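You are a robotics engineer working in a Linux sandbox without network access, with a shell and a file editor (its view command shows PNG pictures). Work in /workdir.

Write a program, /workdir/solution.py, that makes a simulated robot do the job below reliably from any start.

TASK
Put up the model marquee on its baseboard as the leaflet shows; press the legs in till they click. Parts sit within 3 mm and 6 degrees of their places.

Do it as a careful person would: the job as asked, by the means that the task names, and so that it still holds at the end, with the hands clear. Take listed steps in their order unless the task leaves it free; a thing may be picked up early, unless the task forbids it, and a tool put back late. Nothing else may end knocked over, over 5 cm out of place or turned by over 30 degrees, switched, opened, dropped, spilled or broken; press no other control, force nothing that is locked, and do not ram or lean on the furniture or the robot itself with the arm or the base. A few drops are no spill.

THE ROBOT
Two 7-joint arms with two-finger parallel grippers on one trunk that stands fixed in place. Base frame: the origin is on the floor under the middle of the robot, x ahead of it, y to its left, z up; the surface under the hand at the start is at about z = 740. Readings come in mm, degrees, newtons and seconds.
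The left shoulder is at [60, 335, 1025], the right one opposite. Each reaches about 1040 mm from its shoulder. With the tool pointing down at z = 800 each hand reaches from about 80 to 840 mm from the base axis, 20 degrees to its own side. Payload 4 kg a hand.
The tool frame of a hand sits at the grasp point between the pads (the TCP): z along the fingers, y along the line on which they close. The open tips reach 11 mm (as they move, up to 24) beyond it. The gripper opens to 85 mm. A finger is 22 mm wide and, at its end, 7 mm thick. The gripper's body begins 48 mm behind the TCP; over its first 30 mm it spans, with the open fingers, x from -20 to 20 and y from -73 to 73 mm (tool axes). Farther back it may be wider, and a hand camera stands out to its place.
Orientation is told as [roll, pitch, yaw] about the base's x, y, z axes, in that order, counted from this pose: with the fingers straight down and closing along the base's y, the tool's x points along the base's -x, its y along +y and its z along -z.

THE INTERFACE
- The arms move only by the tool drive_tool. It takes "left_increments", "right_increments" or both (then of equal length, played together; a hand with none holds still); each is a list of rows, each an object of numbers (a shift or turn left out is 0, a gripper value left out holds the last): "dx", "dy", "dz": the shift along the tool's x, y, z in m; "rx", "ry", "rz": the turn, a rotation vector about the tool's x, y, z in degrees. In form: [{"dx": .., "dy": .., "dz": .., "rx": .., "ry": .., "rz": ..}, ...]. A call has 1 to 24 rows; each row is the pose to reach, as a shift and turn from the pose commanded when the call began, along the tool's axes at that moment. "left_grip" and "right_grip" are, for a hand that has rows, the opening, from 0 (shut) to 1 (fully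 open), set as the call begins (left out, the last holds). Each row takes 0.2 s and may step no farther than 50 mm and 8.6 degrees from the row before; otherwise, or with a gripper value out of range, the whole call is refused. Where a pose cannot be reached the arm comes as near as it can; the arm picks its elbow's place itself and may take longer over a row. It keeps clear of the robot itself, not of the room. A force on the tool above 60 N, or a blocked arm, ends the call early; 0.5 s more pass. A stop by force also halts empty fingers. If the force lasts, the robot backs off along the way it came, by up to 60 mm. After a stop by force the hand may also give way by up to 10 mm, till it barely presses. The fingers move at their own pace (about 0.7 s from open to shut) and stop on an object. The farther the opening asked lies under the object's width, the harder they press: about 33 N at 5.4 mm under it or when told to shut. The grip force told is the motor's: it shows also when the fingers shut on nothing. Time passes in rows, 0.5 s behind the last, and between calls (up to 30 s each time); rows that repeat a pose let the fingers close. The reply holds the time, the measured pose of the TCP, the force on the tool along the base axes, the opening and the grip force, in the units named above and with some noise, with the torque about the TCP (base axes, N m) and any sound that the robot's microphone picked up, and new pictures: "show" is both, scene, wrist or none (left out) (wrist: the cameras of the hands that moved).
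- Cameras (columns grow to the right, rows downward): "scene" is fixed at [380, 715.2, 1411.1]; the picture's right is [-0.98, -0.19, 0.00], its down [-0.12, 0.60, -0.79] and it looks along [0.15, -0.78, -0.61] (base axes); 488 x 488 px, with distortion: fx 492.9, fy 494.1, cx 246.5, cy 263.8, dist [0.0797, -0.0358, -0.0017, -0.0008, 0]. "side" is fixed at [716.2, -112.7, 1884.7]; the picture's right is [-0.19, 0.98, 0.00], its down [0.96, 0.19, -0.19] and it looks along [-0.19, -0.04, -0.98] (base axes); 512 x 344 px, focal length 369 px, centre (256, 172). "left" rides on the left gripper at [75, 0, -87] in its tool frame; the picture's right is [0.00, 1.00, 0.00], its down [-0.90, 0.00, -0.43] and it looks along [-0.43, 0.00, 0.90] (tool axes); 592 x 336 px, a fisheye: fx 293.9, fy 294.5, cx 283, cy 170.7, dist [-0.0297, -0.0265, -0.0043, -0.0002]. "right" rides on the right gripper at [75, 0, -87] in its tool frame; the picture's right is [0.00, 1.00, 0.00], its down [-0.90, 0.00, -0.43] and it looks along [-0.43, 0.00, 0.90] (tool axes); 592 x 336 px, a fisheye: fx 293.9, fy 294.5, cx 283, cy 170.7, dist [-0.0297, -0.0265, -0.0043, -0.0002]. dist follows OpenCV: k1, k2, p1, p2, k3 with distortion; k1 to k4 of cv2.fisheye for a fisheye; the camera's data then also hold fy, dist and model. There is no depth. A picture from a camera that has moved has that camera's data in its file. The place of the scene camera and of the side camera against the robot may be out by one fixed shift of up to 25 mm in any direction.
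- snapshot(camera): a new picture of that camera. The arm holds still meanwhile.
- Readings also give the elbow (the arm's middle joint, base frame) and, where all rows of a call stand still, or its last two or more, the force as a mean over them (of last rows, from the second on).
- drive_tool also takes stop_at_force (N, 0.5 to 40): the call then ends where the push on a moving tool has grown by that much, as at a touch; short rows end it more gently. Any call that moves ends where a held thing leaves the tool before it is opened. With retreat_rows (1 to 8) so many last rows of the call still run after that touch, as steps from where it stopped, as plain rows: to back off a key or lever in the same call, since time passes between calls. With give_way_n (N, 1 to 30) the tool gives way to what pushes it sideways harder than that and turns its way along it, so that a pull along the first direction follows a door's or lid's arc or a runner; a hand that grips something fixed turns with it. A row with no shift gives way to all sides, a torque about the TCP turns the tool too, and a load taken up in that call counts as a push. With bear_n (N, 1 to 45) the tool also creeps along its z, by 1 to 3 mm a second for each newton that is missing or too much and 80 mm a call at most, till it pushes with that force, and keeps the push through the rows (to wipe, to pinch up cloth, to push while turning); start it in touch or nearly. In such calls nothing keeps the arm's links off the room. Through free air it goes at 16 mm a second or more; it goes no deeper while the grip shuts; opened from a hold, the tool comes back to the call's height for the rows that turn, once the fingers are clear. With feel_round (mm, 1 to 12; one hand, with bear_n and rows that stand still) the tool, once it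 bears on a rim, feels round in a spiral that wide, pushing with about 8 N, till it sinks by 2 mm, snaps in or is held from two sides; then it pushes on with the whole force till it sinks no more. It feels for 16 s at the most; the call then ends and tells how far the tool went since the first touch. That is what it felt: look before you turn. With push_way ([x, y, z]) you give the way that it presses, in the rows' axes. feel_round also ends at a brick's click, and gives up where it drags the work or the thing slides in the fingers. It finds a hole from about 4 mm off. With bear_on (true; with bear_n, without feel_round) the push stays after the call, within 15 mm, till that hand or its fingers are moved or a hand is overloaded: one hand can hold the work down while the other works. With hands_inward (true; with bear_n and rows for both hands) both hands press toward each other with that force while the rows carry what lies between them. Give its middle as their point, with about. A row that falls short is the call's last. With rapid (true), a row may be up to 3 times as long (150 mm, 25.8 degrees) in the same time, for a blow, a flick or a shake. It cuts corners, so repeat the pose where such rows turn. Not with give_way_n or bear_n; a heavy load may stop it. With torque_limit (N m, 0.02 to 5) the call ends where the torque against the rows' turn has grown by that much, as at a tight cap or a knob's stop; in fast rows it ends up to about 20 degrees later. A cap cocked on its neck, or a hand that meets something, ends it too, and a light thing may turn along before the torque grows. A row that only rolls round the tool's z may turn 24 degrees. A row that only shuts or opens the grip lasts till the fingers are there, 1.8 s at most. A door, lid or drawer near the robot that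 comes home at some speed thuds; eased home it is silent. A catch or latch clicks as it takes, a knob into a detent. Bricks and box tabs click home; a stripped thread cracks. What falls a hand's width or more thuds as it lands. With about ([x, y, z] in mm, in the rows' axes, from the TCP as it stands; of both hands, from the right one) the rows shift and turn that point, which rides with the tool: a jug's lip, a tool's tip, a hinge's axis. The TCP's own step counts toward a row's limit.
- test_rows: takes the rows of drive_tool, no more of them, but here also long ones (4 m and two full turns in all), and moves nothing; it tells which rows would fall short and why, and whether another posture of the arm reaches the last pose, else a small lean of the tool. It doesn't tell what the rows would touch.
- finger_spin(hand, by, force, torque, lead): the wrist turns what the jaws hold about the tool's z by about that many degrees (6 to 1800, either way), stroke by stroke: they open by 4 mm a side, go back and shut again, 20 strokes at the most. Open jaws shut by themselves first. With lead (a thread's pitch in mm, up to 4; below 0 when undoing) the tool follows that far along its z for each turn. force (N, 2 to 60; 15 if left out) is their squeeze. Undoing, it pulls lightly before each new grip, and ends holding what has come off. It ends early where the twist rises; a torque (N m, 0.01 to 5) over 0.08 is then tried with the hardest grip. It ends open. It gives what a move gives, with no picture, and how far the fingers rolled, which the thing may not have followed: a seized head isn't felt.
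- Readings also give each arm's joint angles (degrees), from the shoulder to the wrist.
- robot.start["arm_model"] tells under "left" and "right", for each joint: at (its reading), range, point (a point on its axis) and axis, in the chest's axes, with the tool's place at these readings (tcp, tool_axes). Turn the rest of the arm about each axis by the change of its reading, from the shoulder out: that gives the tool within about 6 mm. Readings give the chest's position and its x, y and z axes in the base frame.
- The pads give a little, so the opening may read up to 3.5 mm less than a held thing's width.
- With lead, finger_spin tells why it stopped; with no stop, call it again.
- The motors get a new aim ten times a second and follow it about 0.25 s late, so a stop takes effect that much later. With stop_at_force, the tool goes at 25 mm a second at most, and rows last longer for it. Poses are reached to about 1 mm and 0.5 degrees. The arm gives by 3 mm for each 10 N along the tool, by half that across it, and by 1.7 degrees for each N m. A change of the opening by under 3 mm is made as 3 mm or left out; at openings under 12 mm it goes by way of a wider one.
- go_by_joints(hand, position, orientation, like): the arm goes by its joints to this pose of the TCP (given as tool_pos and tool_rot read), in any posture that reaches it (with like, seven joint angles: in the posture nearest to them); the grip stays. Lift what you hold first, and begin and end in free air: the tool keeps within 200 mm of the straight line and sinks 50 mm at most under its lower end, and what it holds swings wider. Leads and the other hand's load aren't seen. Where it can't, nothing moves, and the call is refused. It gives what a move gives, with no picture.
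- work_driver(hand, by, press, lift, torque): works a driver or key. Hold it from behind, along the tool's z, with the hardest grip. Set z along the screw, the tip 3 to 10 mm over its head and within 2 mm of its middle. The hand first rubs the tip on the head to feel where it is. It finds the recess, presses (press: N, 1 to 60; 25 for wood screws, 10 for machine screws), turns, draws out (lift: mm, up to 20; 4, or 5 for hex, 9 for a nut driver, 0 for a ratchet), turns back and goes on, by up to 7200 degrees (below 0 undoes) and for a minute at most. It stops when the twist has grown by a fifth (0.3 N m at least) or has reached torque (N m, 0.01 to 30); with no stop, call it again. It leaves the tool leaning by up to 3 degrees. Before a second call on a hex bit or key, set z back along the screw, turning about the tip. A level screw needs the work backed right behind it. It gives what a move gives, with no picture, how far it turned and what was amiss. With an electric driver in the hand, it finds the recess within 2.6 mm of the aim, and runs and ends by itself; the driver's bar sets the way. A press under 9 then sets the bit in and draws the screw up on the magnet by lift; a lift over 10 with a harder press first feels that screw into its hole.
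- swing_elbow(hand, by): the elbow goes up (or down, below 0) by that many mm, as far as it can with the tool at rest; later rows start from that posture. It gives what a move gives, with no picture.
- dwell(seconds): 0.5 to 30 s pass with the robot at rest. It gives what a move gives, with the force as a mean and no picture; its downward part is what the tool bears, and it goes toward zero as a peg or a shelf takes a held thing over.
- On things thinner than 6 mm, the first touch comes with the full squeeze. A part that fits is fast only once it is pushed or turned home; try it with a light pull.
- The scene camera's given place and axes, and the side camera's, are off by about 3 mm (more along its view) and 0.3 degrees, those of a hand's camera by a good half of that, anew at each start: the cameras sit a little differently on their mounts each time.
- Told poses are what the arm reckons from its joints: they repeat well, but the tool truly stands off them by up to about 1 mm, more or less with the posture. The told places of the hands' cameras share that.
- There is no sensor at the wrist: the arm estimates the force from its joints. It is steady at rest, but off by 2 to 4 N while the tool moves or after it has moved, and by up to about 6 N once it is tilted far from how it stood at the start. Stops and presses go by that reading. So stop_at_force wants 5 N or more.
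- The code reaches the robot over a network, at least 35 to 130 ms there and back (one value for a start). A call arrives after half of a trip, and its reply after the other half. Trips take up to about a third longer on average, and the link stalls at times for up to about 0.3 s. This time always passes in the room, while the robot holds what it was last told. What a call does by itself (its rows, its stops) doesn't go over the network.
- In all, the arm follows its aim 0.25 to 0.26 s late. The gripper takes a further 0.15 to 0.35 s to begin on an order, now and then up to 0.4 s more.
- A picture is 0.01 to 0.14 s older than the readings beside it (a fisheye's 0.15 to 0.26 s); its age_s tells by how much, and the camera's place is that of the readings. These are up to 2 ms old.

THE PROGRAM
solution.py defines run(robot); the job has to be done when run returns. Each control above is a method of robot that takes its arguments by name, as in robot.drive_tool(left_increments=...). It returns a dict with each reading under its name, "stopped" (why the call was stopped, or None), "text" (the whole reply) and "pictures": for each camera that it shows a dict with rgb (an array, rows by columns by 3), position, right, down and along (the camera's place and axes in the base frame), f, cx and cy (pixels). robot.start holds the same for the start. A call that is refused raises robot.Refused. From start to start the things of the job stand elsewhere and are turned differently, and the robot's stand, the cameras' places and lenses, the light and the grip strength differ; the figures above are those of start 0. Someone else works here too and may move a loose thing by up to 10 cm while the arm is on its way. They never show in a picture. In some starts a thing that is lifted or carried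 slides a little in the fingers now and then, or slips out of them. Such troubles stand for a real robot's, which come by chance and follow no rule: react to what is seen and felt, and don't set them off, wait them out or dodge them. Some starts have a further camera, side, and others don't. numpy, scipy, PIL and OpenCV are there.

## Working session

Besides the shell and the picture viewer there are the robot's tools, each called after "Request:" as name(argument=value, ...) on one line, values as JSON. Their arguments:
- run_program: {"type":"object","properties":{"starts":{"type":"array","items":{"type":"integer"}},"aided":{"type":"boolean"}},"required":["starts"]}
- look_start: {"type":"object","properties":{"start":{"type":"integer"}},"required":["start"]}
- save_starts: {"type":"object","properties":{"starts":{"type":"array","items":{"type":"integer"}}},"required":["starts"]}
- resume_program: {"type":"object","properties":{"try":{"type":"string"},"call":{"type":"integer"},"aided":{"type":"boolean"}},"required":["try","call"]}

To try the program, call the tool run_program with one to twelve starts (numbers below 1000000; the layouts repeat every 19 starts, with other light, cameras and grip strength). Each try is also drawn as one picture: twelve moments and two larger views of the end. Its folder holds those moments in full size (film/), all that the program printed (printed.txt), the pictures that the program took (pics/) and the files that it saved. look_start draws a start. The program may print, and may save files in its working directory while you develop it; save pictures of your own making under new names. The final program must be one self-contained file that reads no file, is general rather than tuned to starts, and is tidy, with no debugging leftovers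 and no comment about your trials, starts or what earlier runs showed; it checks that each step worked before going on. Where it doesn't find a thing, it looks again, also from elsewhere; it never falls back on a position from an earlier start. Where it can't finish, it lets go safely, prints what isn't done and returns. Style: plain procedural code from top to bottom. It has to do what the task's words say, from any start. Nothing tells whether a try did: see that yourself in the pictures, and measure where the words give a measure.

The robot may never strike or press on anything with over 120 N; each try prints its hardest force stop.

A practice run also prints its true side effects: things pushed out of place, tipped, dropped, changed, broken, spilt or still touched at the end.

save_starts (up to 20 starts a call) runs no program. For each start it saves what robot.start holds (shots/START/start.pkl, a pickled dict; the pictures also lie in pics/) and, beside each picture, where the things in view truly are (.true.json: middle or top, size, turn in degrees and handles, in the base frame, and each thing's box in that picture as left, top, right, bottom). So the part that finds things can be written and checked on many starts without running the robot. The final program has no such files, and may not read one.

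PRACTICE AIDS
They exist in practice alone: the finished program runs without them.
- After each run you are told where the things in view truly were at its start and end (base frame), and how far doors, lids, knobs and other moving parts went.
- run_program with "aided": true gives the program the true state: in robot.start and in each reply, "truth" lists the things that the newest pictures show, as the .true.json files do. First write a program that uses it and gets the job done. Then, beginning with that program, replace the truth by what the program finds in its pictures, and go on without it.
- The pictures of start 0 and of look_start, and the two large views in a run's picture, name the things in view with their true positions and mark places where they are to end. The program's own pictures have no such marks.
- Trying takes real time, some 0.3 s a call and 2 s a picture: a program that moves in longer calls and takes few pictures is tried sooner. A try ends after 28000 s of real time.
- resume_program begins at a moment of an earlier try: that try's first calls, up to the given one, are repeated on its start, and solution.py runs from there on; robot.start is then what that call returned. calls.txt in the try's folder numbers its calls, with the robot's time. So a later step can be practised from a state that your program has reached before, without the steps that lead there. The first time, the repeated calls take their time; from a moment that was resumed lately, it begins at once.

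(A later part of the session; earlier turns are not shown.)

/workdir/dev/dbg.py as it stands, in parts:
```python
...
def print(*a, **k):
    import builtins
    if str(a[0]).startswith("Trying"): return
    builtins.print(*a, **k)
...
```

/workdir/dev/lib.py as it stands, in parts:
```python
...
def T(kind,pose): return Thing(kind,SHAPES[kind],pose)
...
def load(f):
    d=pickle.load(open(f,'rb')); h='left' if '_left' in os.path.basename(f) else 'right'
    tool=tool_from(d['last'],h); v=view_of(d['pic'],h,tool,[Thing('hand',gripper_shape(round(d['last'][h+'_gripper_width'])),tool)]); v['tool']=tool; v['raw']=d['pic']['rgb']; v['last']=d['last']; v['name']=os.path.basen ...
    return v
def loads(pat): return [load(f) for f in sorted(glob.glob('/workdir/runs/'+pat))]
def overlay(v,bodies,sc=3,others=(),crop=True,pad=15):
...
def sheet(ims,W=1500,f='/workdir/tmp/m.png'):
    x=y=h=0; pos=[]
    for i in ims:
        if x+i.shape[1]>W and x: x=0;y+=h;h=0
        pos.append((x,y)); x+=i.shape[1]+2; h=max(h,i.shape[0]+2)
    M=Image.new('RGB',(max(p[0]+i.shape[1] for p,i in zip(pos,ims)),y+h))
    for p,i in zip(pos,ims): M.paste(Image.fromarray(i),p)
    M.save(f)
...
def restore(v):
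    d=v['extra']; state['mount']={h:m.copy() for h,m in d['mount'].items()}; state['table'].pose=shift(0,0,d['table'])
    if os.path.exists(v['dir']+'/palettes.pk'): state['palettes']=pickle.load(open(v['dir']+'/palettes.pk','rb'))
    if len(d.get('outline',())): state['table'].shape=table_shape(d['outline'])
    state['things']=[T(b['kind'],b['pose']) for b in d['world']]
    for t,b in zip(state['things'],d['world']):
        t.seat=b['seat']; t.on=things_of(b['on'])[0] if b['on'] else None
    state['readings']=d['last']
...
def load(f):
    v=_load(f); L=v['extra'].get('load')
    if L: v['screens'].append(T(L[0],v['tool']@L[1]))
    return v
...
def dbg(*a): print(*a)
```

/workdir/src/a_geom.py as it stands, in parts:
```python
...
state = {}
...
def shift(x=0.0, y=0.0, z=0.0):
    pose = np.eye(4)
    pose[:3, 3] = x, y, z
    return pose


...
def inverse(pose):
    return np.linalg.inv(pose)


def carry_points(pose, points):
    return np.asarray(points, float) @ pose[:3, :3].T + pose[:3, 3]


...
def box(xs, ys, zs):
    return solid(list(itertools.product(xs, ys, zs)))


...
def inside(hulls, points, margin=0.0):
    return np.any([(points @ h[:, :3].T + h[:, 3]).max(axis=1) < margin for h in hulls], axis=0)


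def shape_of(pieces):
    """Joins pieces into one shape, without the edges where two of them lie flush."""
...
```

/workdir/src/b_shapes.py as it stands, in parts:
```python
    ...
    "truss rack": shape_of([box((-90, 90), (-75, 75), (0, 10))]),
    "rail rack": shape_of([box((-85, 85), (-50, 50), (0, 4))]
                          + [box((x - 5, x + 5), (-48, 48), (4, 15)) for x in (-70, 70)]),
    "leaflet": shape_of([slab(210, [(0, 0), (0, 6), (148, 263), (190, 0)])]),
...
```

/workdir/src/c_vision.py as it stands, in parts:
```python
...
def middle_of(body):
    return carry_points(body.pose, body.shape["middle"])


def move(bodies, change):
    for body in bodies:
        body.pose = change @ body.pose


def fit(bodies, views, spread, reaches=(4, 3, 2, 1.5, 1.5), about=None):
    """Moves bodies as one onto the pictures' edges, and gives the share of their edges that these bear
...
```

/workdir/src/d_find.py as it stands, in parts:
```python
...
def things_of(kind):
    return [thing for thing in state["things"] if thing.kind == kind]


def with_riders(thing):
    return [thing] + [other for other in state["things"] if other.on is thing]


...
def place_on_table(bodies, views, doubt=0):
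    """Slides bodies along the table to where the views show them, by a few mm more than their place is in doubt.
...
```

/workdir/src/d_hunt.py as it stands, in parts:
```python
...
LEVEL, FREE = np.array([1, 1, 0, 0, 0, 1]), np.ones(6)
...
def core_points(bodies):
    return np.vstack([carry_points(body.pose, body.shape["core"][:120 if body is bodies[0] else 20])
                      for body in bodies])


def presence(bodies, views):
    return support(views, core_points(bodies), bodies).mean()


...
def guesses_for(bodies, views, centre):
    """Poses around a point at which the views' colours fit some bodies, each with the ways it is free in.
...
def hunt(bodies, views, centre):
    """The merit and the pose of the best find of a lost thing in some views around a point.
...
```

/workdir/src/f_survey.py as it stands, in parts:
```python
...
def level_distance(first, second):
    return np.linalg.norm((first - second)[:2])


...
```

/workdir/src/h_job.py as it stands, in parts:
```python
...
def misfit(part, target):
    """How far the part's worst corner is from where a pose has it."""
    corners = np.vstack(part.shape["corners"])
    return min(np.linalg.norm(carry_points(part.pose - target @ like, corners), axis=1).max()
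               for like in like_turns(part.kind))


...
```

```bash
cd /workdir; ls runs/021_start142 | tail -20; cat dev/st.py; cat dev/lib.py; cat dev/n8.py
```

```text
s0256_right_grip-pick.pkl
s0260_right_insert-build_in.pkl
s0265_right_build_in-advance.pkl
s0268_right_look_at-examine.pkl
s0270_right_look_at-examine.pkl
s0272_right_look_at-examine.pkl
s0274_right_look_at-examine.pkl
s0276_right_grip-pick.pkl
s0278_right_grip-pick.pkl
s0282_right_insert-build_in.pkl
s0287_right_build_in-advance.pkl
s0289_right_grip-pick.pkl
s0291_right_grip-pick.pkl
s0295_right_insert-build_in.pkl
s0300_right_build_in-advance.pkl
s0302_right_look_at-examine.pkl
s0304_right_look_at-examine.pkl
s0306_right_look_at-examine.pkl
s0308_right_look_at-examine.pkl
solution.py
import sys,glob,re,numpy as np
np.set_printoptions(precision=2,suppress=True,linewidth=200)
S={}
for f in sorted(glob.glob(f'/workdir/runs/{sys.argv[1]}/dbg.txt')):
    st=f.split('start')[1].split('/')[0]
    if st in sys.argv[2:]: continue
    kind=None
    for l in open(f):
        w=l.split()
        if len(w)<2: continue
        if w[1]=='=====': kind=w[3]; head=' '.join(w[2:]); continue
        if not kind: continue
        nums=[float(x) for x in re.findall(r'-?\d+\.?\d*',l.split('stopped')[0].split(']',1)[1])]
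        S.setdefault((w[1],kind,len(nums)),[]).append(nums)
        if w[1]=='short' and nums[0]>3.5: print(st,head,l.strip())
        if w[1]=='pressed' and ('snap' not in l or nums[0]>16): print(st,head,l.strip())
for k in sorted(S):
    a=np.array(S[k])
    if k[2]: print(k[:2],len(a),'mean',a.mean(0),'sd',a.std(0),'min0',a[:,0].min())
import glob,pickle,sys,json,os,time
for _f in sorted(glob.glob('/workdir/src/*.py')): exec(compile(open(_f).read(),_f,'exec'))
from PIL import Image
np.set_printoptions(precision=2,suppress=True,linewidth=200)
state.update(mount={h:np.eye(4) for h in HANDS},things=[],table=Thing('table',table_shape([(200,-700),(200,700),(1000,700),(1000,-700)]),shift(0,0,740)),lost=[],mishaps=[],aim=dict.fromkeys(HANDS),load=dict.fromkeys(HANDS),shoulder={h:np.array([60,335*SIDE[h],1025.]) for h in HANDS})
def T(kind,pose): return Thing(kind,SHAPES[kind],pose)
def tool_from(r,h): return shift(*r[h+'_tool_pos'])@turn('xyz',r[h+'_tool_rot'])@FINGERS_DOWN
def load(f):
    d=pickle.load(open(f,'rb')); h='left' if '_left' in os.path.basename(f) else 'right'
    tool=tool_from(d['last'],h); v=view_of(d['pic'],h,tool,[Thing('hand',gripper_shape(round(d['last'][h+'_gripper_width'])),tool)]); v['tool']=tool; v['raw']=d['pic']['rgb']; v['last']=d['last']; v['name']=os.path.basename(f); v['extra']=d; v['dir']=os.path.dirname(f)
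    return v
def loads(pat): return [load(f) for f in sorted(glob.glob('/workdir/runs/'+pat))]
def overlay(v,bodies,sc=3,others=(),crop=True,pad=15):
    im=cv2.resize(np.ascontiguousarray(v['raw']),None,fx=sc,fy=sc,interpolation=cv2.INTER_CUBIC)
    allp=[]
    for b in bodies:
        _,px,_=seen_edges(v,[b]); allp.append(px)
        for p in px: cv2.circle(im,tuple(np.round(((p+.5)*sc-.5)*16).astype(int)),12,(255,0,255),-1,cv2.LINE_AA,4)
    allp=np.vstack(allp)
    if crop and len(allp):
        lo=np.maximum(allp.min(0)-pad,0)*sc; hi=(allp.max(0)+pad)*sc
        im=im[int(lo[1]):int(hi[1]),int(lo[0]):int(hi[0])]
    return im
def sheet(ims,W=1500,f='/workdir/tmp/m.png'):
    x=y=h=0; pos=[]
    for i in ims:
        if x+i.shape[1]>W and x: x=0;y+=h;h=0
        pos.append((x,y)); x+=i.shape[1]+2; h=max(h,i.shape[0]+2)
    M=Image.new('RGB',(max(p[0]+i.shape[1] for p,i in zip(pos,ims)),y+h))
    for p,i in zip(pos,ims): M.paste(Image.fromarray(i),p)
    M.save(f)
def rectify(v,T,xs,ys,sc=6,grid=10):
    X,Y=np.meshgrid(np.arange(xs[0],xs[1],1/sc),np.arange(ys[1],ys[0],-1/sc))
    px=project(v,carry_points(T,np.stack([X,Y,0*X],-1)))
    im=cv2.remap(v['raw'],px.astype(np.float32),None,cv2.INTER_CUBIC)
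    if grid:
      for x in range(int(np.ceil(xs[0]/grid))*grid,xs[1],grid):
        for y in range(int(np.ceil(ys[0]/grid))*grid,ys[1],grid):
            cv2.drawMarker(im,(int((x-xs[0])*sc),int((ys[1]-y)*sc)),(255,0,255) if x and y else (0,0,255),cv2.MARKER_CROSS,5)
    return im
NOM=shift(75,0,-87.7)@turn('y',-25.5)@turn('z',90)
def truth(s):
    th={}
    for f in glob.glob(f'/workdir/shots/{s%19}/pics/*.true.json'):
        for t in json.load(open(f))['things']: th[(t['name'],tuple(t['centre']))]=t
    out={}
    for t in th.values():
        k={'model baseboard':'board','roof truss':'truss','roof rail':'rail','ball finial':'finial','striped roof bay':'bay','marquee leg':'leg'}[t['name']]
        out.setdefault(k,[]).append(upright(*t['centre'][:2],t['foot_top_z'][0],t['yaw']+90*(k=='truss')))
    for k in('truss','rail'):
        out[k+' rack']=[upright(*np.mean([p[:2,3] for p in out[k]],0),740,yaw_of(out[k][0]))]
    P=np.array([p[:2,3] for p in out['leg']]); D=np.linalg.norm(P[:,None]-P,axis=2); i,j=np.unravel_index(D.argmax(),D.shape)
    out['leg rack']=[upright(*(P[i]+P[j])/2,740,yaw_of(out['leg'][0]))]
    return out
def restore(v):
    d=v['extra']; state['mount']={h:m.copy() for h,m in d['mount'].items()}; state['table'].pose=shift(0,0,d['table'])
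    if os.path.exists(v['dir']+'/palettes.pk'): state['palettes']=pickle.load(open(v['dir']+'/palettes.pk','rb'))
    if len(d.get('outline',())): state['table'].shape=table_shape(d['outline'])
    state['things']=[T(b['kind'],b['pose']) for b in d['world']]
    for t,b in zip(state['things'],d['world']):
        t.seat=b['seat']; t.on=things_of(b['on'])[0] if b['on'] else None
    state['readings']=d['last']
_load=load
def load(f):
    v=_load(f); L=v['extra'].get('load')
    if L: v['screens'].append(T(L[0],v['tool']@L[1]))
    return v
def label(im,t):
    im=np.ascontiguousarray(im); cv2.putText(im,str(t),(3,13),cv2.FONT_HERSHEY_SIMPLEX,0.45,(255,255,0),1,cv2.LINE_AA); return im
NAMES={'model baseboard':'board','roof truss':'truss','roof rail':'rail','ball finial':'finial','striped roof bay':'bay','marquee leg':'leg'}
MID={'leg':54,'truss':42,'rail':5,'finial':15,'bay':40,'board':17}
def true_near(d,kind,pose):
    c=carry_points(pose,[0,0,MID[kind]]); L=[t for t in (d['truth'] or []) if NAMES.get(t['name'])==kind]
    if not L: return None,None
    t=min(L,key=lambda t:np.linalg.norm(np.array(t['centre'])-c)); return t,np.array(t['centre'])-c

def dbg(*a): print(*a)
from lib import *
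for run in sorted(glob.glob('/workdir/runs/015_*'))[int(sys.argv[1])::2]:
    s=int(run.split('start')[1]); F=sorted(glob.glob(run+'/s*examine*')); seen=0
    for l in open(run+'/dbg.txt'):
        w=l.split()
        if w[1]=='FAKE': seen=0
        if w[1]=='hunt' and (w[2]=='board' or w[3]=='rack') and seen<2:
            seen+=1; n=int(w[0][1:-1]); V=[load(f) for f in F if int(os.path.basename(f)[1:5])<=n][-4:]; restore(V[-1])
            B=[T(*x) for x in V[-1]['extra']['lost'][0]]; c=np.array([float(x) for x in l.split('[')[-1].strip(']\n').split()]); t0=time.time()
            m,p=hunt(B,V,c); tr=truth(s)[B[0].kind][0]
            print(s,n,B[0].kind,len(B),round(m,2),(p-tr)[:3,3],round((yaw_of(p)-yaw_of(tr)+90)%180-90,1),round(time.time()-t0),flush=True)
```

```bash
cd /workdir/dev; ls ../runs/021_start118 | sed -n 1,200p | grep -E "s0(19|20|21|22)"; cat > r1.py <<'EOF'
from lib import *
ims=[]
for pat in ('021_start118/s0211*','021_start118/s0213*','021_start118/s0217*'):
    v=loads(pat)[0]; restore(v)
    R=things_of('rail rack')
    B=with_riders(R[0]) if R else [T(*x) for x in v['extra']['lost'][0]]
    print(place_on_table(B,[v]))
    ims.append(overlay(v,B,sc=3)); 
sheet(ims,1800)
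EOF
OMP_NUM_THREADS=1 python3 r1.py
```

```text
s0194_right_build_in-advance.pkl
s0197_right_grip-pick.pkl
s0200_right_grip-pick.pkl
s0204_right_insert-build_in.pkl
s0209_right_build_in-advance.pkl
s0211_right_grip-pick.pkl
s0213_right_look_at-examine.pkl
s0215_right_look_at-examine.pkl
s0217_right_look_at-examine.pkl
s0219_right_look_at-examine.pkl
s0221_right_grip-pick.pkl
s0224_right_grip-pick.pkl
s0229_right_insert-build_in.pkl
0.22416142428299937
0.2600648681856621
0.27983806667147
```

View /workdir/tmp/m.png

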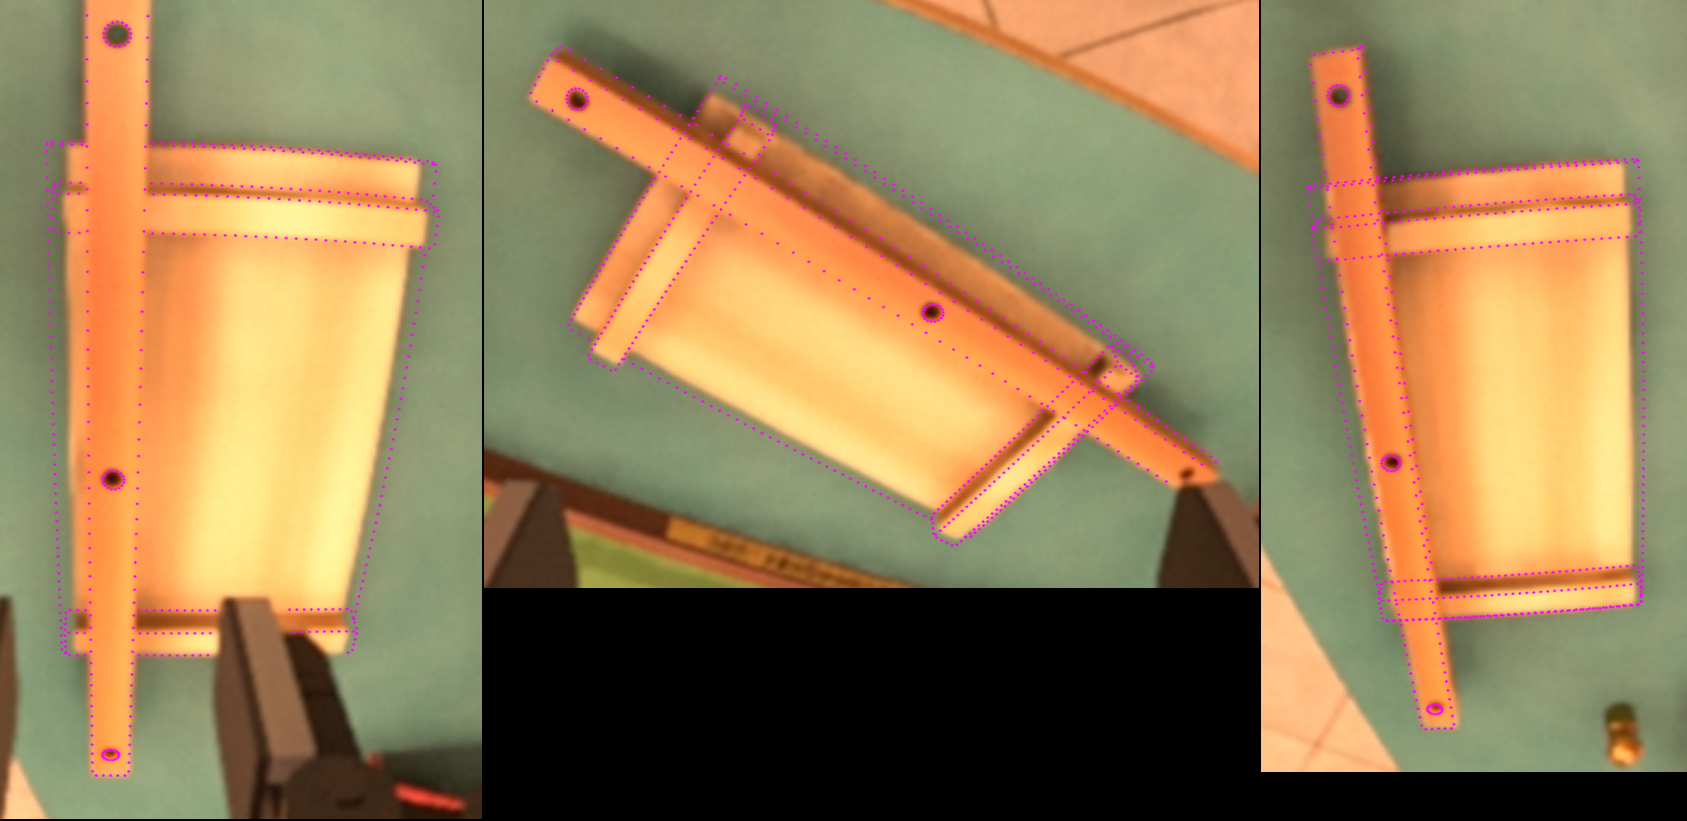

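```bash
cd /workdir/dev; cat > r2.py <<'EOF'
from lib import *
from scipy.optimize import minimize
# fit rack dims by edge offsets over many views
def mk(kind,p):
    if kind=='rail rack':
        a,b,h,x0,w,b2=p
        return shape_of([box((-a,a),(-b,b),(0,h))]+[box((x-w,x+w),(-b2,b2),(h,15)) for x in (-x0,x0)])
    a,b,h=p
    return shape_of([box((-a,a),(-b,b),(0,h))])
kind=sys.argv[1]
P0={'rail rack':[85,46,4,70,5,46],'truss rack':[90,75,10],'leg rack':[75,47,29.5]}[kind]
data=[]
for run in ('021_start118','021_start49','021_start190','021_start103','021_start53','021_start124'):
    ns=[int(l.split()[0][1:-1]) for l in open(f'../runs/{run}/dbg.txt') if 'locate '+kind in l]
    for n in ns[-2:]:
        data.append(loads(f'{run}/s{n:04d}*')[0])
def score(p):
    sh=mk(kind,p); out=[]
    for v in data:
        restore(v); B=with_riders(things_of(kind)[0]); B[0].shape=sh
        if 'pose' not in v:
            place_on_table(B,[v]); v['pose']=B[0].pose
        move(B,v['pose']@inverse(B[0].pose))
        out.append(fit(B,[v],(4,4,0.7,0.12,0.12,2),(2,1.5)))
    return np.array(out)
p=list(P0); best=score(p); print(p,best,best.mean()); best=best.mean()
for it in range(2):
  for k in range(len(p)):
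    for d in (1,-1,0.5,-0.5):
        while True:
            q=list(p); q[k]+=d; s=score(q).mean()
            if s>best+1e-4: best,p=s,q
            else: break
  print(p,best,flush=True)
print(score(p))
EOF
export OMP_NUM_THREADS=1; (python3 r2.py 'rail rack' > ../tmp/a.txt &  python3 r2.py 'truss rack' > ../tmp/b.txt; python3 r2.py 'leg rack' > ../tmp/c.txt; wait); cat ../tmp/a.txt ../tmp/b.txt ../tmp/c.txt
```

```text
[85, 46, 4, 70, 5, 46] [0.4  0.43 0.49 0.46 0.45 0.5  0.41 0.41 0.46 0.32 0.49 0.45] 0.44017926704939475
[85, 45.5, 4, 70, 5, 45] 0.5038498101869319
[85, 45.5, 4, 70, 5, 45] 0.5038498101869319
[0.41 0.41 0.59 0.54 0.51 0.56 0.48 0.52 0.53 0.44 0.54 0.51]
[90, 75, 10] [0.57 0.71 0.39 0.47 0.59 0.73 0.58 0.71 0.56 0.73 0.57 0.7 ] 0.6085734385188819
[90, 75, 9.5] 0.6172023208118541
[90, 75, 9.5] 0.6172023208118541
[0.58 0.73 0.38 0.48 0.6  0.74 0.6  0.71 0.57 0.73 0.58 0.71]
[75, 47, 29.5] [0.46 0.51 0.64 0.67 0.59 0.72 0.6  0.69 0.51 0.56 0.56 0.66] 0.5979894594122609
[75, 47, 29.5] 0.5979894594122609
[75, 47, 29.5] 0.5979894594122609
[0.46 0.51 0.64 0.67 0.59 0.72 0.6  0.69 0.51 0.56 0.56 0.66]
```

```bash
cd /workdir; sed -i 's/box((-85, 85), (-50, 50), (0, 4))/box((-85, 85), (-45.2, 45.2), (0, 4))/; s/box((x - 5, x + 5), (-48, 48), (4, 15))/box((x - 5, x + 5), (-45.2, 45.2), (4, 15))/' src/b_shapes.py; grep -n -A1 '"rail rack"' src/b_shapes.py; cat dev/n6.py; cd dev; cat > r3.py <<'EOF'
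from lib import *
for run,n in (('021_start118',219),('021_start188',207),('021_start110',250),('021_start110',209)):
    F=sorted(glob.glob('/workdir/runs/'+run+'/s*examine*'))
    l=[l for l in open('/workdir/runs/'+run+'/dbg.txt') if l.startswith(f'[{n}] hunt')][0]
    V=[load(f) for f in F if int(os.path.basename(f)[1:5])<=n][-4:]; restore(V[-1])
    B=[T(*x) for x in V[-1]['extra']['lost'][0]]; c=np.array([float(x) for x in l.split('[')[-1].strip(']\n').split()])
    m,p=hunt(B,V,c); move(B,p@inverse(B[0].pose))
    print(run,B[0].kind,round(m,2),middle_of(B[0]),presence(B,V),fit(B,V,[0.1]*6,(1.5,)),flush=True)
EOF
OMP_NUM_THREADS=1 python3 r3.py; grep -B12 -A3 "\[209\] hunt" ../runs/021_start110/dbg.txt
```

```text
90:    "rail rack": shape_of([box((-85, 85), (-45.2, 45.2), (0, 4))]
91-                          + [box((x - 5, x + 5), (-45.2, 45.2), (4, 15)) for x in (-70, 70)]),
from n5 import *
def augment(rgb,a,rng):
    x=np.float32(rgb); b=balanced(cv2.GaussianBlur(x,(0,0),0.6)); g=b.sum((0,1))*255/x.sum((0,1))
    x=x*g; grey=x.mean(2,keepdims=True); x=grey+(x-grey)*a['sat']
    x=x*a['gain']*a['cast']
    if a['blur']>0.3: x=cv2.GaussianBlur(x,(0,0),a['blur'])
    x=np.minimum(x,255)+rng.normal(size=x.shape)*a['noise']
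    return np.uint8(np.clip(x,0,255))
def survey_views(run,rng=None,n=4):
    V=[]; A={h:dict(gain=rng.choice([0.6,1,1.3,1.5,1.7]),cast=np.exp(np.array([1,0,-1])*rng.uniform(-0.2,0.25)+rng.normal(size=3)*0.03),sat=rng.uniform(0.85,1.15),blur=rng.uniform(0,0.9),noise=rng.uniform(0,4)) for h in HANDS} if rng else None
    for f in sorted(glob.glob(run+'/s*look_over*'))[:n]:
        v=load(f)
        if rng:
            p=dict(v['extra']['pic']); p['rgb']=augment(p['rgb'],A[v['hand']],rng); v.update(view_of(p,v['hand'],v['tool'],v['screens'])); v['raw']=p['rgb']
        V.append(v); state['mount'][v['hand']]=inverse(v['tool'])@told_camera(v['extra']['pic'])
    state['things']=[]
    for h in HANDS: calibrate_on_pads(h,V)
    return V,A
RUNS=[r for r in sorted(glob.glob('/workdir/runs/0[1-9]*')) if glob.glob(r+'/s*look_over*')]
if __name__=='__main__':
    for run in RUNS[int(sys.argv[1])::2]:
        s=int(run.split('start')[1])
        for k in map(int,sys.argv[2:]):
            V,A=survey_views(run,k and np.random.default_rng(s*10+k) or None)
            o=judge(s,V,True)
            if o: print(run[-11:],k,A and [float(A[h]['gain']) for h in HANDS],o,flush=True)
    report()
021_start118 rail rack 0.25 [ 468.74 -167.3   748.71] 0.98735386 0.38301354907365054
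021_start188 rail 0.11 [401.53 -59.69 760.57] 0.5907168 0.5855352661898983
021_start110 rail 0.17 [388.99 -29.05 761.38] 0.6829458 0.5116793694313825
021_start110 truss 0.14 [573.04  80.08 895.94] 0.6763122 0.4106115470271377
[176] locate truss rack 0.71 0.94 0.77 [-0.14  0.04 -0.23  0.05 -0.04  0.06]
[178] close [-0.42 -0.16 -0.03  0.03 -0.02  0.05]
[179] width 12.5
[182] locate board 0.49 0.83 0.74 [-0.27  0.15  0.23  0.22  0.05  0.04]
[182] loadA 0.51 0.52 [-0.32  0.55  0.08] 12.0
[182] loadB 0.52 0.52 [-0.32  0.55  0.08] 12.0
[184] short 1.6 [1.1 0.9 2.1] None
[187] locate board 0.47 0.85 0.77 [ 0.16 -0.15 -0.17 -0.04  0.02 -0.  ]
[187] seated1 truss 0.5 0.78 1.0
[198] seated4 truss 0.28 0.75 0.9
[198] seated4 truss 0.28 0.89 1.3
[198] seated4 truss 0.21 0.82 1.1
[209] hunt truss 0.14 [573.04  80.08 895.94] [ 0.   -0.01  1.  ] [572.77  79.03 759.06]
[218] hunt truss 0.27 [573.3   80.37 895.52] [-0. -0.  1.] [573.04  80.08 895.94]
[218] ===== 9 rail right direct 0 [-40.   0.  22.] 23 1.1 931
[222] locate rail rack 0.36 0.85 0.53 [ 0.95 -0.07  0.93  0.01 -0.07  0.07]
```

```bash
cd /workdir/dev; ls -d ../runs/* | wc -l; for d in ../runs/*; do n=$(ls $d | grep -c examine); [ $n -gt 0 ] && echo -n "$(basename $d):$n "; done; echo; cat > r4.py <<'EOF'
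from lib import *
def groups(run):
    F=sorted(glob.glob(run+'/s*examine*')); G=[]; last=-99
    for f in F:
        n=int(os.path.basename(f)[1:5])
        if n-last>4 or len(G[-1])==4: G.append([])
        G[-1].append(f); last=n
    return [g for g in G if len(g)==4]
def guesses(B,V,c):
    out=[]; first=B[0]
    for pose,freedom in guesses_for(B,V,c):
        move(B,pose@inverse(first.pose))
        if presence(B,V)>0.42:
            share=fit(B,V,0.5+4*freedom,(5,4,3,2,2,1.5))
            P=core_points(B); ov=np.mean(np.any([inside(t.shape['hulls'],carry_points(inverse(t.pose),P)) for t in state['things']],axis=0))
            out.append((share,presence(B,V),freedom is FREE,ov,first.pose))
    return out
if __name__=='__main__':
  res=[]
  RUNS=[r for r in sorted(glob.glob('/workdir/runs/0[12]*')) if os.path.exists(r+'/palettes.pk') and r.split('/')[-1][:3] in ('021',)]
  for run in RUNS[int(sys.argv[1])::2]:
    for g in groups(run):
        V=[load(f) for f in g]; restore(V[-1])
        c=np.mean([carry_points(v['tool'],[-60,0,150]) for v in V],axis=0)
        loose=[r for r in things_of('rail') if r.seat is None and r.on and r.on.kind=='rail rack' and level_distance(middle_of(r),c)<110]
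        for r in loose+[None]:
            if r: state['things'].remove(r)
            B=[T('rail',shift(*c)@shift(0,0,200))]
            G=guesses(B,V,c)
            rows=[(round(s,2),round(float(p),2),int(f),round(o,2),round(misfit(T('rail',q),r.pose)) if r else 999) for s,p,f,o,q in G]
            if r: state['things'].append(r)
            rows=np.array(rows).reshape(-1,5); good=rows[rows[:,4]<15]; bad=rows[rows[:,4]>=15]
            print(run[-12:],os.path.basename(g[0])[:5],'GOOD' if r else '-',good[np.argsort(-good[:,0])[:1]],'BAD',*bad[np.argsort(-bad[:,0])[:2]],flush=True)
EOF
export OMP_NUM_THREADS=1; (timeout 560 python3 r4.py 0 > ../tmp/a.txt 2>&1 &  timeout 560 python3 r4.py 1 > ../tmp/b.txt 2>&1; wait); cat ../tmp/a.txt ../tmp/b.txt
```

```text
79
009_start11:480 009_start19:128 009_start21:528 009_start27:380 010_start11:16 010_start19:32 010_start21:16 010_start22:16 010_start23:20 010_start24:20 010_start25:16 010_start27:20 011_start30:36 011_start31:8 011_start32:20 011_start33:8 011_start34:84 011_start35:24 011_start36:24 011_start37:16 012_start38:48 012_start39:52 012_start40:40 012_start41:52 012_start42:44 012_start43:128 012_start44:96 012_start45:12 012_start46:32 012_start47:92 013_start45:48 014_start45:28 015_start48:44 015_start49:204 015_start50:124 015_start51:68 015_start52:72 015_start53:88 021_start103:24 021_start110:36 021_start111:20 021_start118:20 021_start124:16 021_start142:16 021_start167:20 021_start188:20 021_start190:16 021_start196:16 021_start49:16 021_start53:16 
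021_start103 s0192 - [] BAD [  0.44   0.37   1.     0.98 999.  ] [  0.32   0.39   1.     0.72 999.  ]
021_start103 s0246 - [] BAD [  0.3    0.46   1.     0.3  999.  ] [  0.29   0.39   1.     0.78 999.  ]
021_start103 s0297 - [] BAD [  0.43   0.37   1.     0.86 999.  ] [  0.31   0.42   1.     0.52 999.  ]
021_start103 s0329 - [] BAD [  0.3    0.45   1.     0.   999.  ] [  0.24   0.45   1.     0.   999.  ]
021_start103 s0338 - [] BAD [  0.18   0.45   0.     0.   999.  ] [  0.11   0.45   1.     0.   999.  ]
021_start103 s0361 - [] BAD
021_start111 s0168 - [] BAD [  0.61   0.36   1.     0.96 999.  ] [  0.6    0.36   1.     0.96 999.  ]
021_start111 s0220 - [] BAD [  0.48   0.37   1.     0.92 999.  ] [  0.45   0.37   1.     0.92 999.  ]
021_start111 s0272 - [] BAD [  0.31   0.48   1.     0.22 999.  ] [  0.31   0.46   1.     0.32 999.  ]
021_start111 s0290 - [] BAD
021_start111 s0328 - [] BAD
021_start124 s0183 - [] BAD [  0.28   0.41   1.     0.29 999.  ] [  0.24   0.42   1.     0.05 999.  ]
021_start124 s0236 - [] BAD [  0.4    0.38   1.     0.89 999.  ] [  0.29   0.4    1.     0.72 999.  ]
021_start124 s0288 - [] BAD [  0.29   0.45   1.     0.28 999.  ] [  0.27   0.44   1.     0.29 999.  ]
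021_start124 s0322 - [] BAD
021_start167 s0171 - [] BAD [  0.36   0.41   1.     0.58 999.  ] [  0.29   0.42   1.     0.55 999.  ]
021_start167 s0221 - [] BAD [  0.32   0.39   1.     0.82 999.  ] [  0.32   0.4    1.     0.73 999.  ]
021_start167 s0269 - [] BAD [  0.41   0.37   1.     0.85 999.  ] [  0.3    0.43   1.     0.57 999.  ]
021_start167 s0284 - [] BAD [  0.05   0.41   1.     0.   999.  ] [  0.05   0.41   1.     0.   999.  ]
021_start167 s0321 - [] BAD
021_start190 s0169 - [] BAD [  0.39   0.38   1.     0.88 999.  ] [  0.29   0.45   1.     0.08 999.  ]
021_start190 s0220 - [] BAD [  0.36   0.36   1.     0.94 999.  ] [  0.3    0.37   1.     0.93 999.  ]
021_start190 s0271 - [] BAD [  0.46   0.36   1.     1.   999.  ] [  0.33   0.39   1.     0.82 999.  ]
021_start190 s0305 - [] BAD
/021_start49 s0175 - [] BAD [  0.22   0.46   1.     0.03 999.  ] [  0.21   0.47   1.     0.02 999.  ]
/021_start49 s0223 - [] BAD [  0.27   0.38   1.     0.9  999.  ] [  0.25   0.46   1.     0.12 999.  ]
/021_start49 s0273 - [] BAD [  0.43   0.36   1.     1.   999.  ] [  0.34   0.4    1.     0.79 999.  ]
/021_start49 s0308 - [] BAD
021_start110 s0192 - [] BAD [  0.27   0.39   1.     0.78 999.  ] [  0.25   0.38   1.     0.88 999.  ]
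021_start110 s0203 - [] BAD [  0.24   0.46   1.     0.   999.  ] [  0.24   0.46   1.     0.   999.  ]
021_start110 s0212 - [] BAD [  0.12   0.56   1.     0.   999.  ] [  0.12   0.57   1.     0.   999.  ]
021_start110 s0244 GOOD [[0.46 0.71 0.   0.   1.  ]] BAD [ 0.53  0.71  1.    0.   17.  ] [ 0.52  0.71  1.    0.   17.  ]
021_start110 s0244 - [] BAD [  0.52   0.68   1.     0.   999.  ] [  0.51   0.68   0.     0.   999.  ]
021_start110 s0285 - [] BAD [  0.3    0.43   1.     0.52 999.  ] [  0.29   0.42   1.     0.69 999.  ]
021_start110 s0315 - [] BAD
021_start110 s0343 - [] BAD [  0.18   0.47   1.     0.   999.  ] [  0.15   0.45   1.     0.   999.  ]
021_start110 s0379 - [] BAD [  0.24   0.46   1.     0.23 999.  ] [  0.21   0.47   1.     0.12 999.  ]
021_start110 s0413 - [] BAD
021_start118 s0175 - [] BAD [  0.34   0.4    0.     0.68 999.  ] [  0.18   0.43   1.     0.05 999.  ]
021_start118 s0213 - [] BAD [  0.4    0.98   1.     0.   999.  ] [  0.39   0.97   1.     0.   999.  ]
021_start118 s0237 - [] BAD [  0.3    0.45   1.     0.34 999.  ] [  0.24   0.42   1.     0.61 999.  ]
021_start118 s0286 - [] BAD [  0.31   0.44   1.     0.35 999.  ] [  0.28   0.45   1.     0.28 999.  ]
021_start118 s0320 - [] BAD
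021_start142 s0169 - [] BAD [  0.67   0.35   1.     0.98 999.  ] [  0.67   0.35   1.     0.99 999.  ]
021_start142 s0220 - [] BAD [  0.25   0.47   1.     0.12 999.  ] [  0.24   0.46   1.     0.17 999.  ]
021_start142 s0268 - [] BAD [  0.22   0.44   1.     0.19 999.  ] [  0.21   0.43   1.     0.57 999.  ]
021_start142 s0302 - [] BAD
021_start188 s0171 - [] BAD [  0.27   0.41   1.     0.57 999.  ] [  0.22   0.4    1.     0.6  999.  ]
021_start188 s0201 GOOD [[ 0.33  0.6   1.    0.   11.  ]] BAD [ 0.59  0.61  1.    0.   17.  ] [ 0.59  0.61  1.    0.   17.  ]
021_start188 s0201 - [] BAD [  0.21   0.63   1.     0.04 999.  ] [  0.19   0.57   1.     0.06 999.  ]
021_start188 s0236 - [] BAD [  0.23   0.47   1.     0.18 999.  ] [  0.22   0.46   1.     0.2  999.  ]
021_start188 s0283 - [] BAD [  0.51   0.37   1.     0.95 999.  ] [  0.29   0.39   1.     0.83 999.  ]
021_start188 s0319 - [] BAD
021_start196 s0169 - [] BAD [  0.42   0.38   1.     0.73 999.  ] [  0.34   0.39   1.     0.8  999.  ]
021_start196 s0217 - [] BAD [  0.3    0.45   1.     0.26 999.  ] [  0.3    0.46   1.     0.22 999.  ]
021_start196 s0265 - [] BAD [  0.47   0.35   1.     0.96 999.  ] [  0.4    0.38   1.     0.9  999.  ]
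021_start196 s0299 - [] BAD
/021_start53 s0171 - [] BAD [  0.49   0.38   1.     0.91 999.  ] [  0.29   0.41   1.     0.52 999.  ]
/021_start53 s0222 - [] BAD [  0.24   0.45   1.     0.55 999.  ] [  0.23   0.47   1.     0.08 999.  ]
/021_start53 s0269 - [] BAD [  0.48   0.35   1.     1.   999.  ] [  0.25   0.41   1.     0.68 999.  ]
/021_start53 s0304 - [] BAD
```

```bash
cd /workdir; for k in truss rail finial bay; do for n in 1 4; do echo "$k $n share:" $(cat runs/0{10,11,12,21}_*/dbg.txt | grep "seated$n $k" | awk '{print $4"/"$5"/"$6}' | sort -n | head -9); done; done; for k in board bay finial truss rail leg; do echo "locate $k:" $(cat runs/0{10,11,12,21}_*/dbg.txt | grep -E "locate $k [0-9]" | awk '{print $4"/"$5}' | sort -n | head -16); done; echo; cat runs/021_*/dbg.txt | grep -B3 -A6 -E "short ([6-9]|[1-9][0-9])\." | cut -c1-150 | head -120
```

```text
truss 1 share: 0.38/0.63/2.1 0.38/0.73/0.6 0.39/0.86/1.4 0.42/0.78/1.2 0.44/0.7/0.9 0.44/0.79/1.2 0.46/0.66/0.9 0.46/0.67/2.0 0.46/0.69/0.5
truss 4 share: 0.21/0.82/1.1 0.28/0.75/0.9 0.28/0.89/1.3 0.32/0.61/1.0 0.37/0.71/0.6 0.37/0.72/0.5 0.37/0.74/0.6 0.37/0.8/0.5 0.37/0.81/0.4
rail 1 share: 0.49/0.78/0.9 0.51/0.98/1.3 0.53/0.63/1.1 0.53/0.96/1.0 0.54/0.98/1.2 0.57/0.94/0.5 0.57/0.94/0.9 0.58/0.91/0.6 0.58/0.96/1.4
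rail 4 share: 0.41/0.8/1.3 0.42/0.85/0.8 0.44/0.9/0.8 0.45/0.89/0.6 0.47/0.85/1.1 0.48/0.93/0.6 0.48/0.94/0.8 0.48/0.94/1.3 0.5/0.86/0.6
finial 1 share: 0.22/0.83/0.3 0.25/0.91/0.5 0.26/0.68/0.5 0.26/0.81/0.8 0.27/0.88/0.4 0.27/0.91/0.6 0.28/0.72/1.3 0.29/0.77/0.7 0.29/0.89/0.3
finial 4 share: 0.28/0.47/1.2 0.28/0.63/1.7 0.28/0.65/0.6 0.28/0.8/0.2 0.29/0.49/0.7 0.29/0.55/0.7 0.29/0.72/1.1 0.31/0.56/1.2 0.31/0.64/0.5
bay 1 share: 0.47/0.82/1.7 0.49/0.87/1.7 0.5/0.88/1.6 0.5/0.92/1.1 0.5/0.93/1.1 0.5/0.94/0.9 0.52/0.92/0.5 0.54/0.89/1.2 0.54/0.91/1.0
bay 4 share: 0.3/0.86/0.7 0.33/0.89/0.9 0.43/0.88/0.3 0.43/0.89/1.4 0.43/0.9/0.6 0.44/0.91/0.5 0.45/0.9/0.4 0.45/0.9/0.9 0.46/0.87/0.9
locate board: 0.28/0.83 0.34/0.77 0.35/0.68 0.35/0.7 0.35/0.73 0.35/0.77 0.36/0.81 0.37/0.43 0.37/0.63 0.37/0.89 0.38/0.59 0.38/0.68 0.38/0.75 0.38/0.79 0.38/0.83 0.39/0.45
locate bay: 0.07/0.6 0.45/0.95 0.45/0.98 0.46/0.99 0.48/0.99 0.53/0.88 0.53/0.97 0.54/0.88 0.55/0.68 0.55/0.8 0.56/0.82 0.56/0.96 0.56/0.96 0.58/0.82 0.58/0.87 0.58/0.87
locate finial: 0.0/0.0 0.21/0.99 0.23/0.84 0.23/0.99 0.24/0.96 0.25/0.97 0.26/0.98 0.26/0.99 0.26/0.99 0.27/0.89 0.27/0.98 0.28/0.99 0.28/0.99 0.29/0.97 0.29/0.98 0.29/0.99
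locate truss: 0.47/0.69 0.53/0.99 0.6/0.96
locate rail: 0.47/0.84 0.53/0.92 0.56/1.0 0.58/0.88 0.59/1.0 0.63/0.96 0.64/0.88 0.68/0.92 0.68/0.97
locate leg: 0.21/0.98 0.25/0.98 0.26/0.87 0.26/0.89 0.28/0.96 0.3/0.97 0.38/0.98 0.41/0.98 0.43/0.96 0.45/0.81 0.55/0.86

[150] locate board 0.51 0.81 0.89 [-0.8   0.79 -0.65  0.02  0.09 -0.01]
[150] loadA 0.41 0.5 [-0.61 -3.16 -0.54] 12.0
[150] loadB 0.5 0.54 [-0.3  -3.74 -0.63] 12.0
[152] short 9.8 [ 0.   0.5 -1.1] stopped in row 9 
[153] short 9.8 [ 0.3  0.5 -1.2] stopped in row 5 
[154] loadA 0.24 0.33 [ 0.03 -2.44 -0.7 ] 12.0
[154] loadB 0.33 0.46 [-0.01 -7.25 -0.12] 12.0
[156] locate board 0.51 0.81 0.89 [ 0.29 -0.06  0.19 -0.02 -0.02  0.03]
[156] loadA 0.29 0.39 [ 0.13 -2.63 -0.58] 12.0
[156] loadB 0.39 0.55 [-0.01 -7.19 -0.13] 12.0
[158] short 9.9 [0.2 0.9 0.3] stopped in row 9 
[159] short 9.9 [0.4 0.9 0. ] stopped in row 5 
[160] loadA 0.24 0.33 [-0.08 -2.31 -0.85] 12.0
[160] loadB 0.33 0.47 [-0.02 -7.25 -0.13] 12.0
[162] locate board 0.51 0.81 0.89 [-0.12 -0.18  0.02 -0.01  0.02 -0.01]
[162] loadA 0.3 0.39 [ 0.22 -2.78 -0.37] 12.0
[162] loadB 0.39 0.54 [-0.02 -7.2  -0.12] 12.0
[165] short 10.0 [-0.7  1.8  0.3] stopped in row 7 
[166] short 10.0 [-0.9  1.7  0.5] stopped in row 5 
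[167] loadA 0.26 0.34 [ 0.09 -2.58 -0.51] 12.0
[167] loadB 0.34 0.48 [-0.06 -7.2  -0.05] 12.0
[169] locate board 0.51 0.81 0.88 [ 0.24  0.2  -0.06  0.01 -0.08  0.  ]
[169] loadA 0.3 0.39 [ 0.21 -2.93 -0.15] 12.0
[169] loadB! 0.39 0.58 [-0.05 -7.17  0.04] 12.0
[171] short 2.8 [1.4 0.1 5. ] None
--
[73] locate board 0.52 0.81 0.79 [-0.32 -0.15 -0.31  0.   -0.12 -0.04]
[73] loadA 0.33 0.34 [ 0.96 -1.67 -0.33] 10.1
[73] loadB 0.34 0.29 [ 2.1  -6.73  4.86] 10.1
[75] short 6.1 [-0.2 -0.4  1.3] stopped in row 12
[76] short 5.8 [-1.7 -0.2  7.4] None
[77] pressed 18 1.8 [-6.6 -0.1 24.3] True
[81] locate board 0.53 0.84 0.84 [ 0.55  0.3  -0.21  0.05 -0.06  0.03]
[81] ===== 3 leg right direct 0 [ 0.  0. 92.] 27 0.0 330
[83] locate leg rack 0.53 0.92 0.45 [ 1.32  0.31 -1.42 -0.01 -0.08 -0.15]
[85] close [ 0.45 -0.1   0.01  0.01 -0.   -0.  ]
--
[57] locate board 0.72 0.68 0.71 [-0.33  0.08  0.35 -0.01  0.    0.01]
[57] loadA 0.35 0.48 [-0.89 -2.04 -0.24] 9.6
[57] loadB 0.48 0.47 [  0.95 -11.06   2.3 ] 9.6
[59] short 16.5 [-0.3 -0.3  0.9] stopped in row 7 
[60] short 3.8 [-2.9  2.6  5.9] None
[61] pressed 18 1.1 [-7.   3.1 22.4] False
[62] pressed 25 0.2 [-3.5  1.8  3.6] True
[67] locate board 0.74 0.74 0.79 [ 0.41 -0.04 -0.34  0.05 -0.04 -0.01]
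[67] ===== 2 leg right direct 10 [ 1.74  0.   91.85] 27 0.2 270
[72] locate leg rack 0.5 0.89 0.39 [ 1.56  0.82  0.78 -0.19  0.21  0.17]
```

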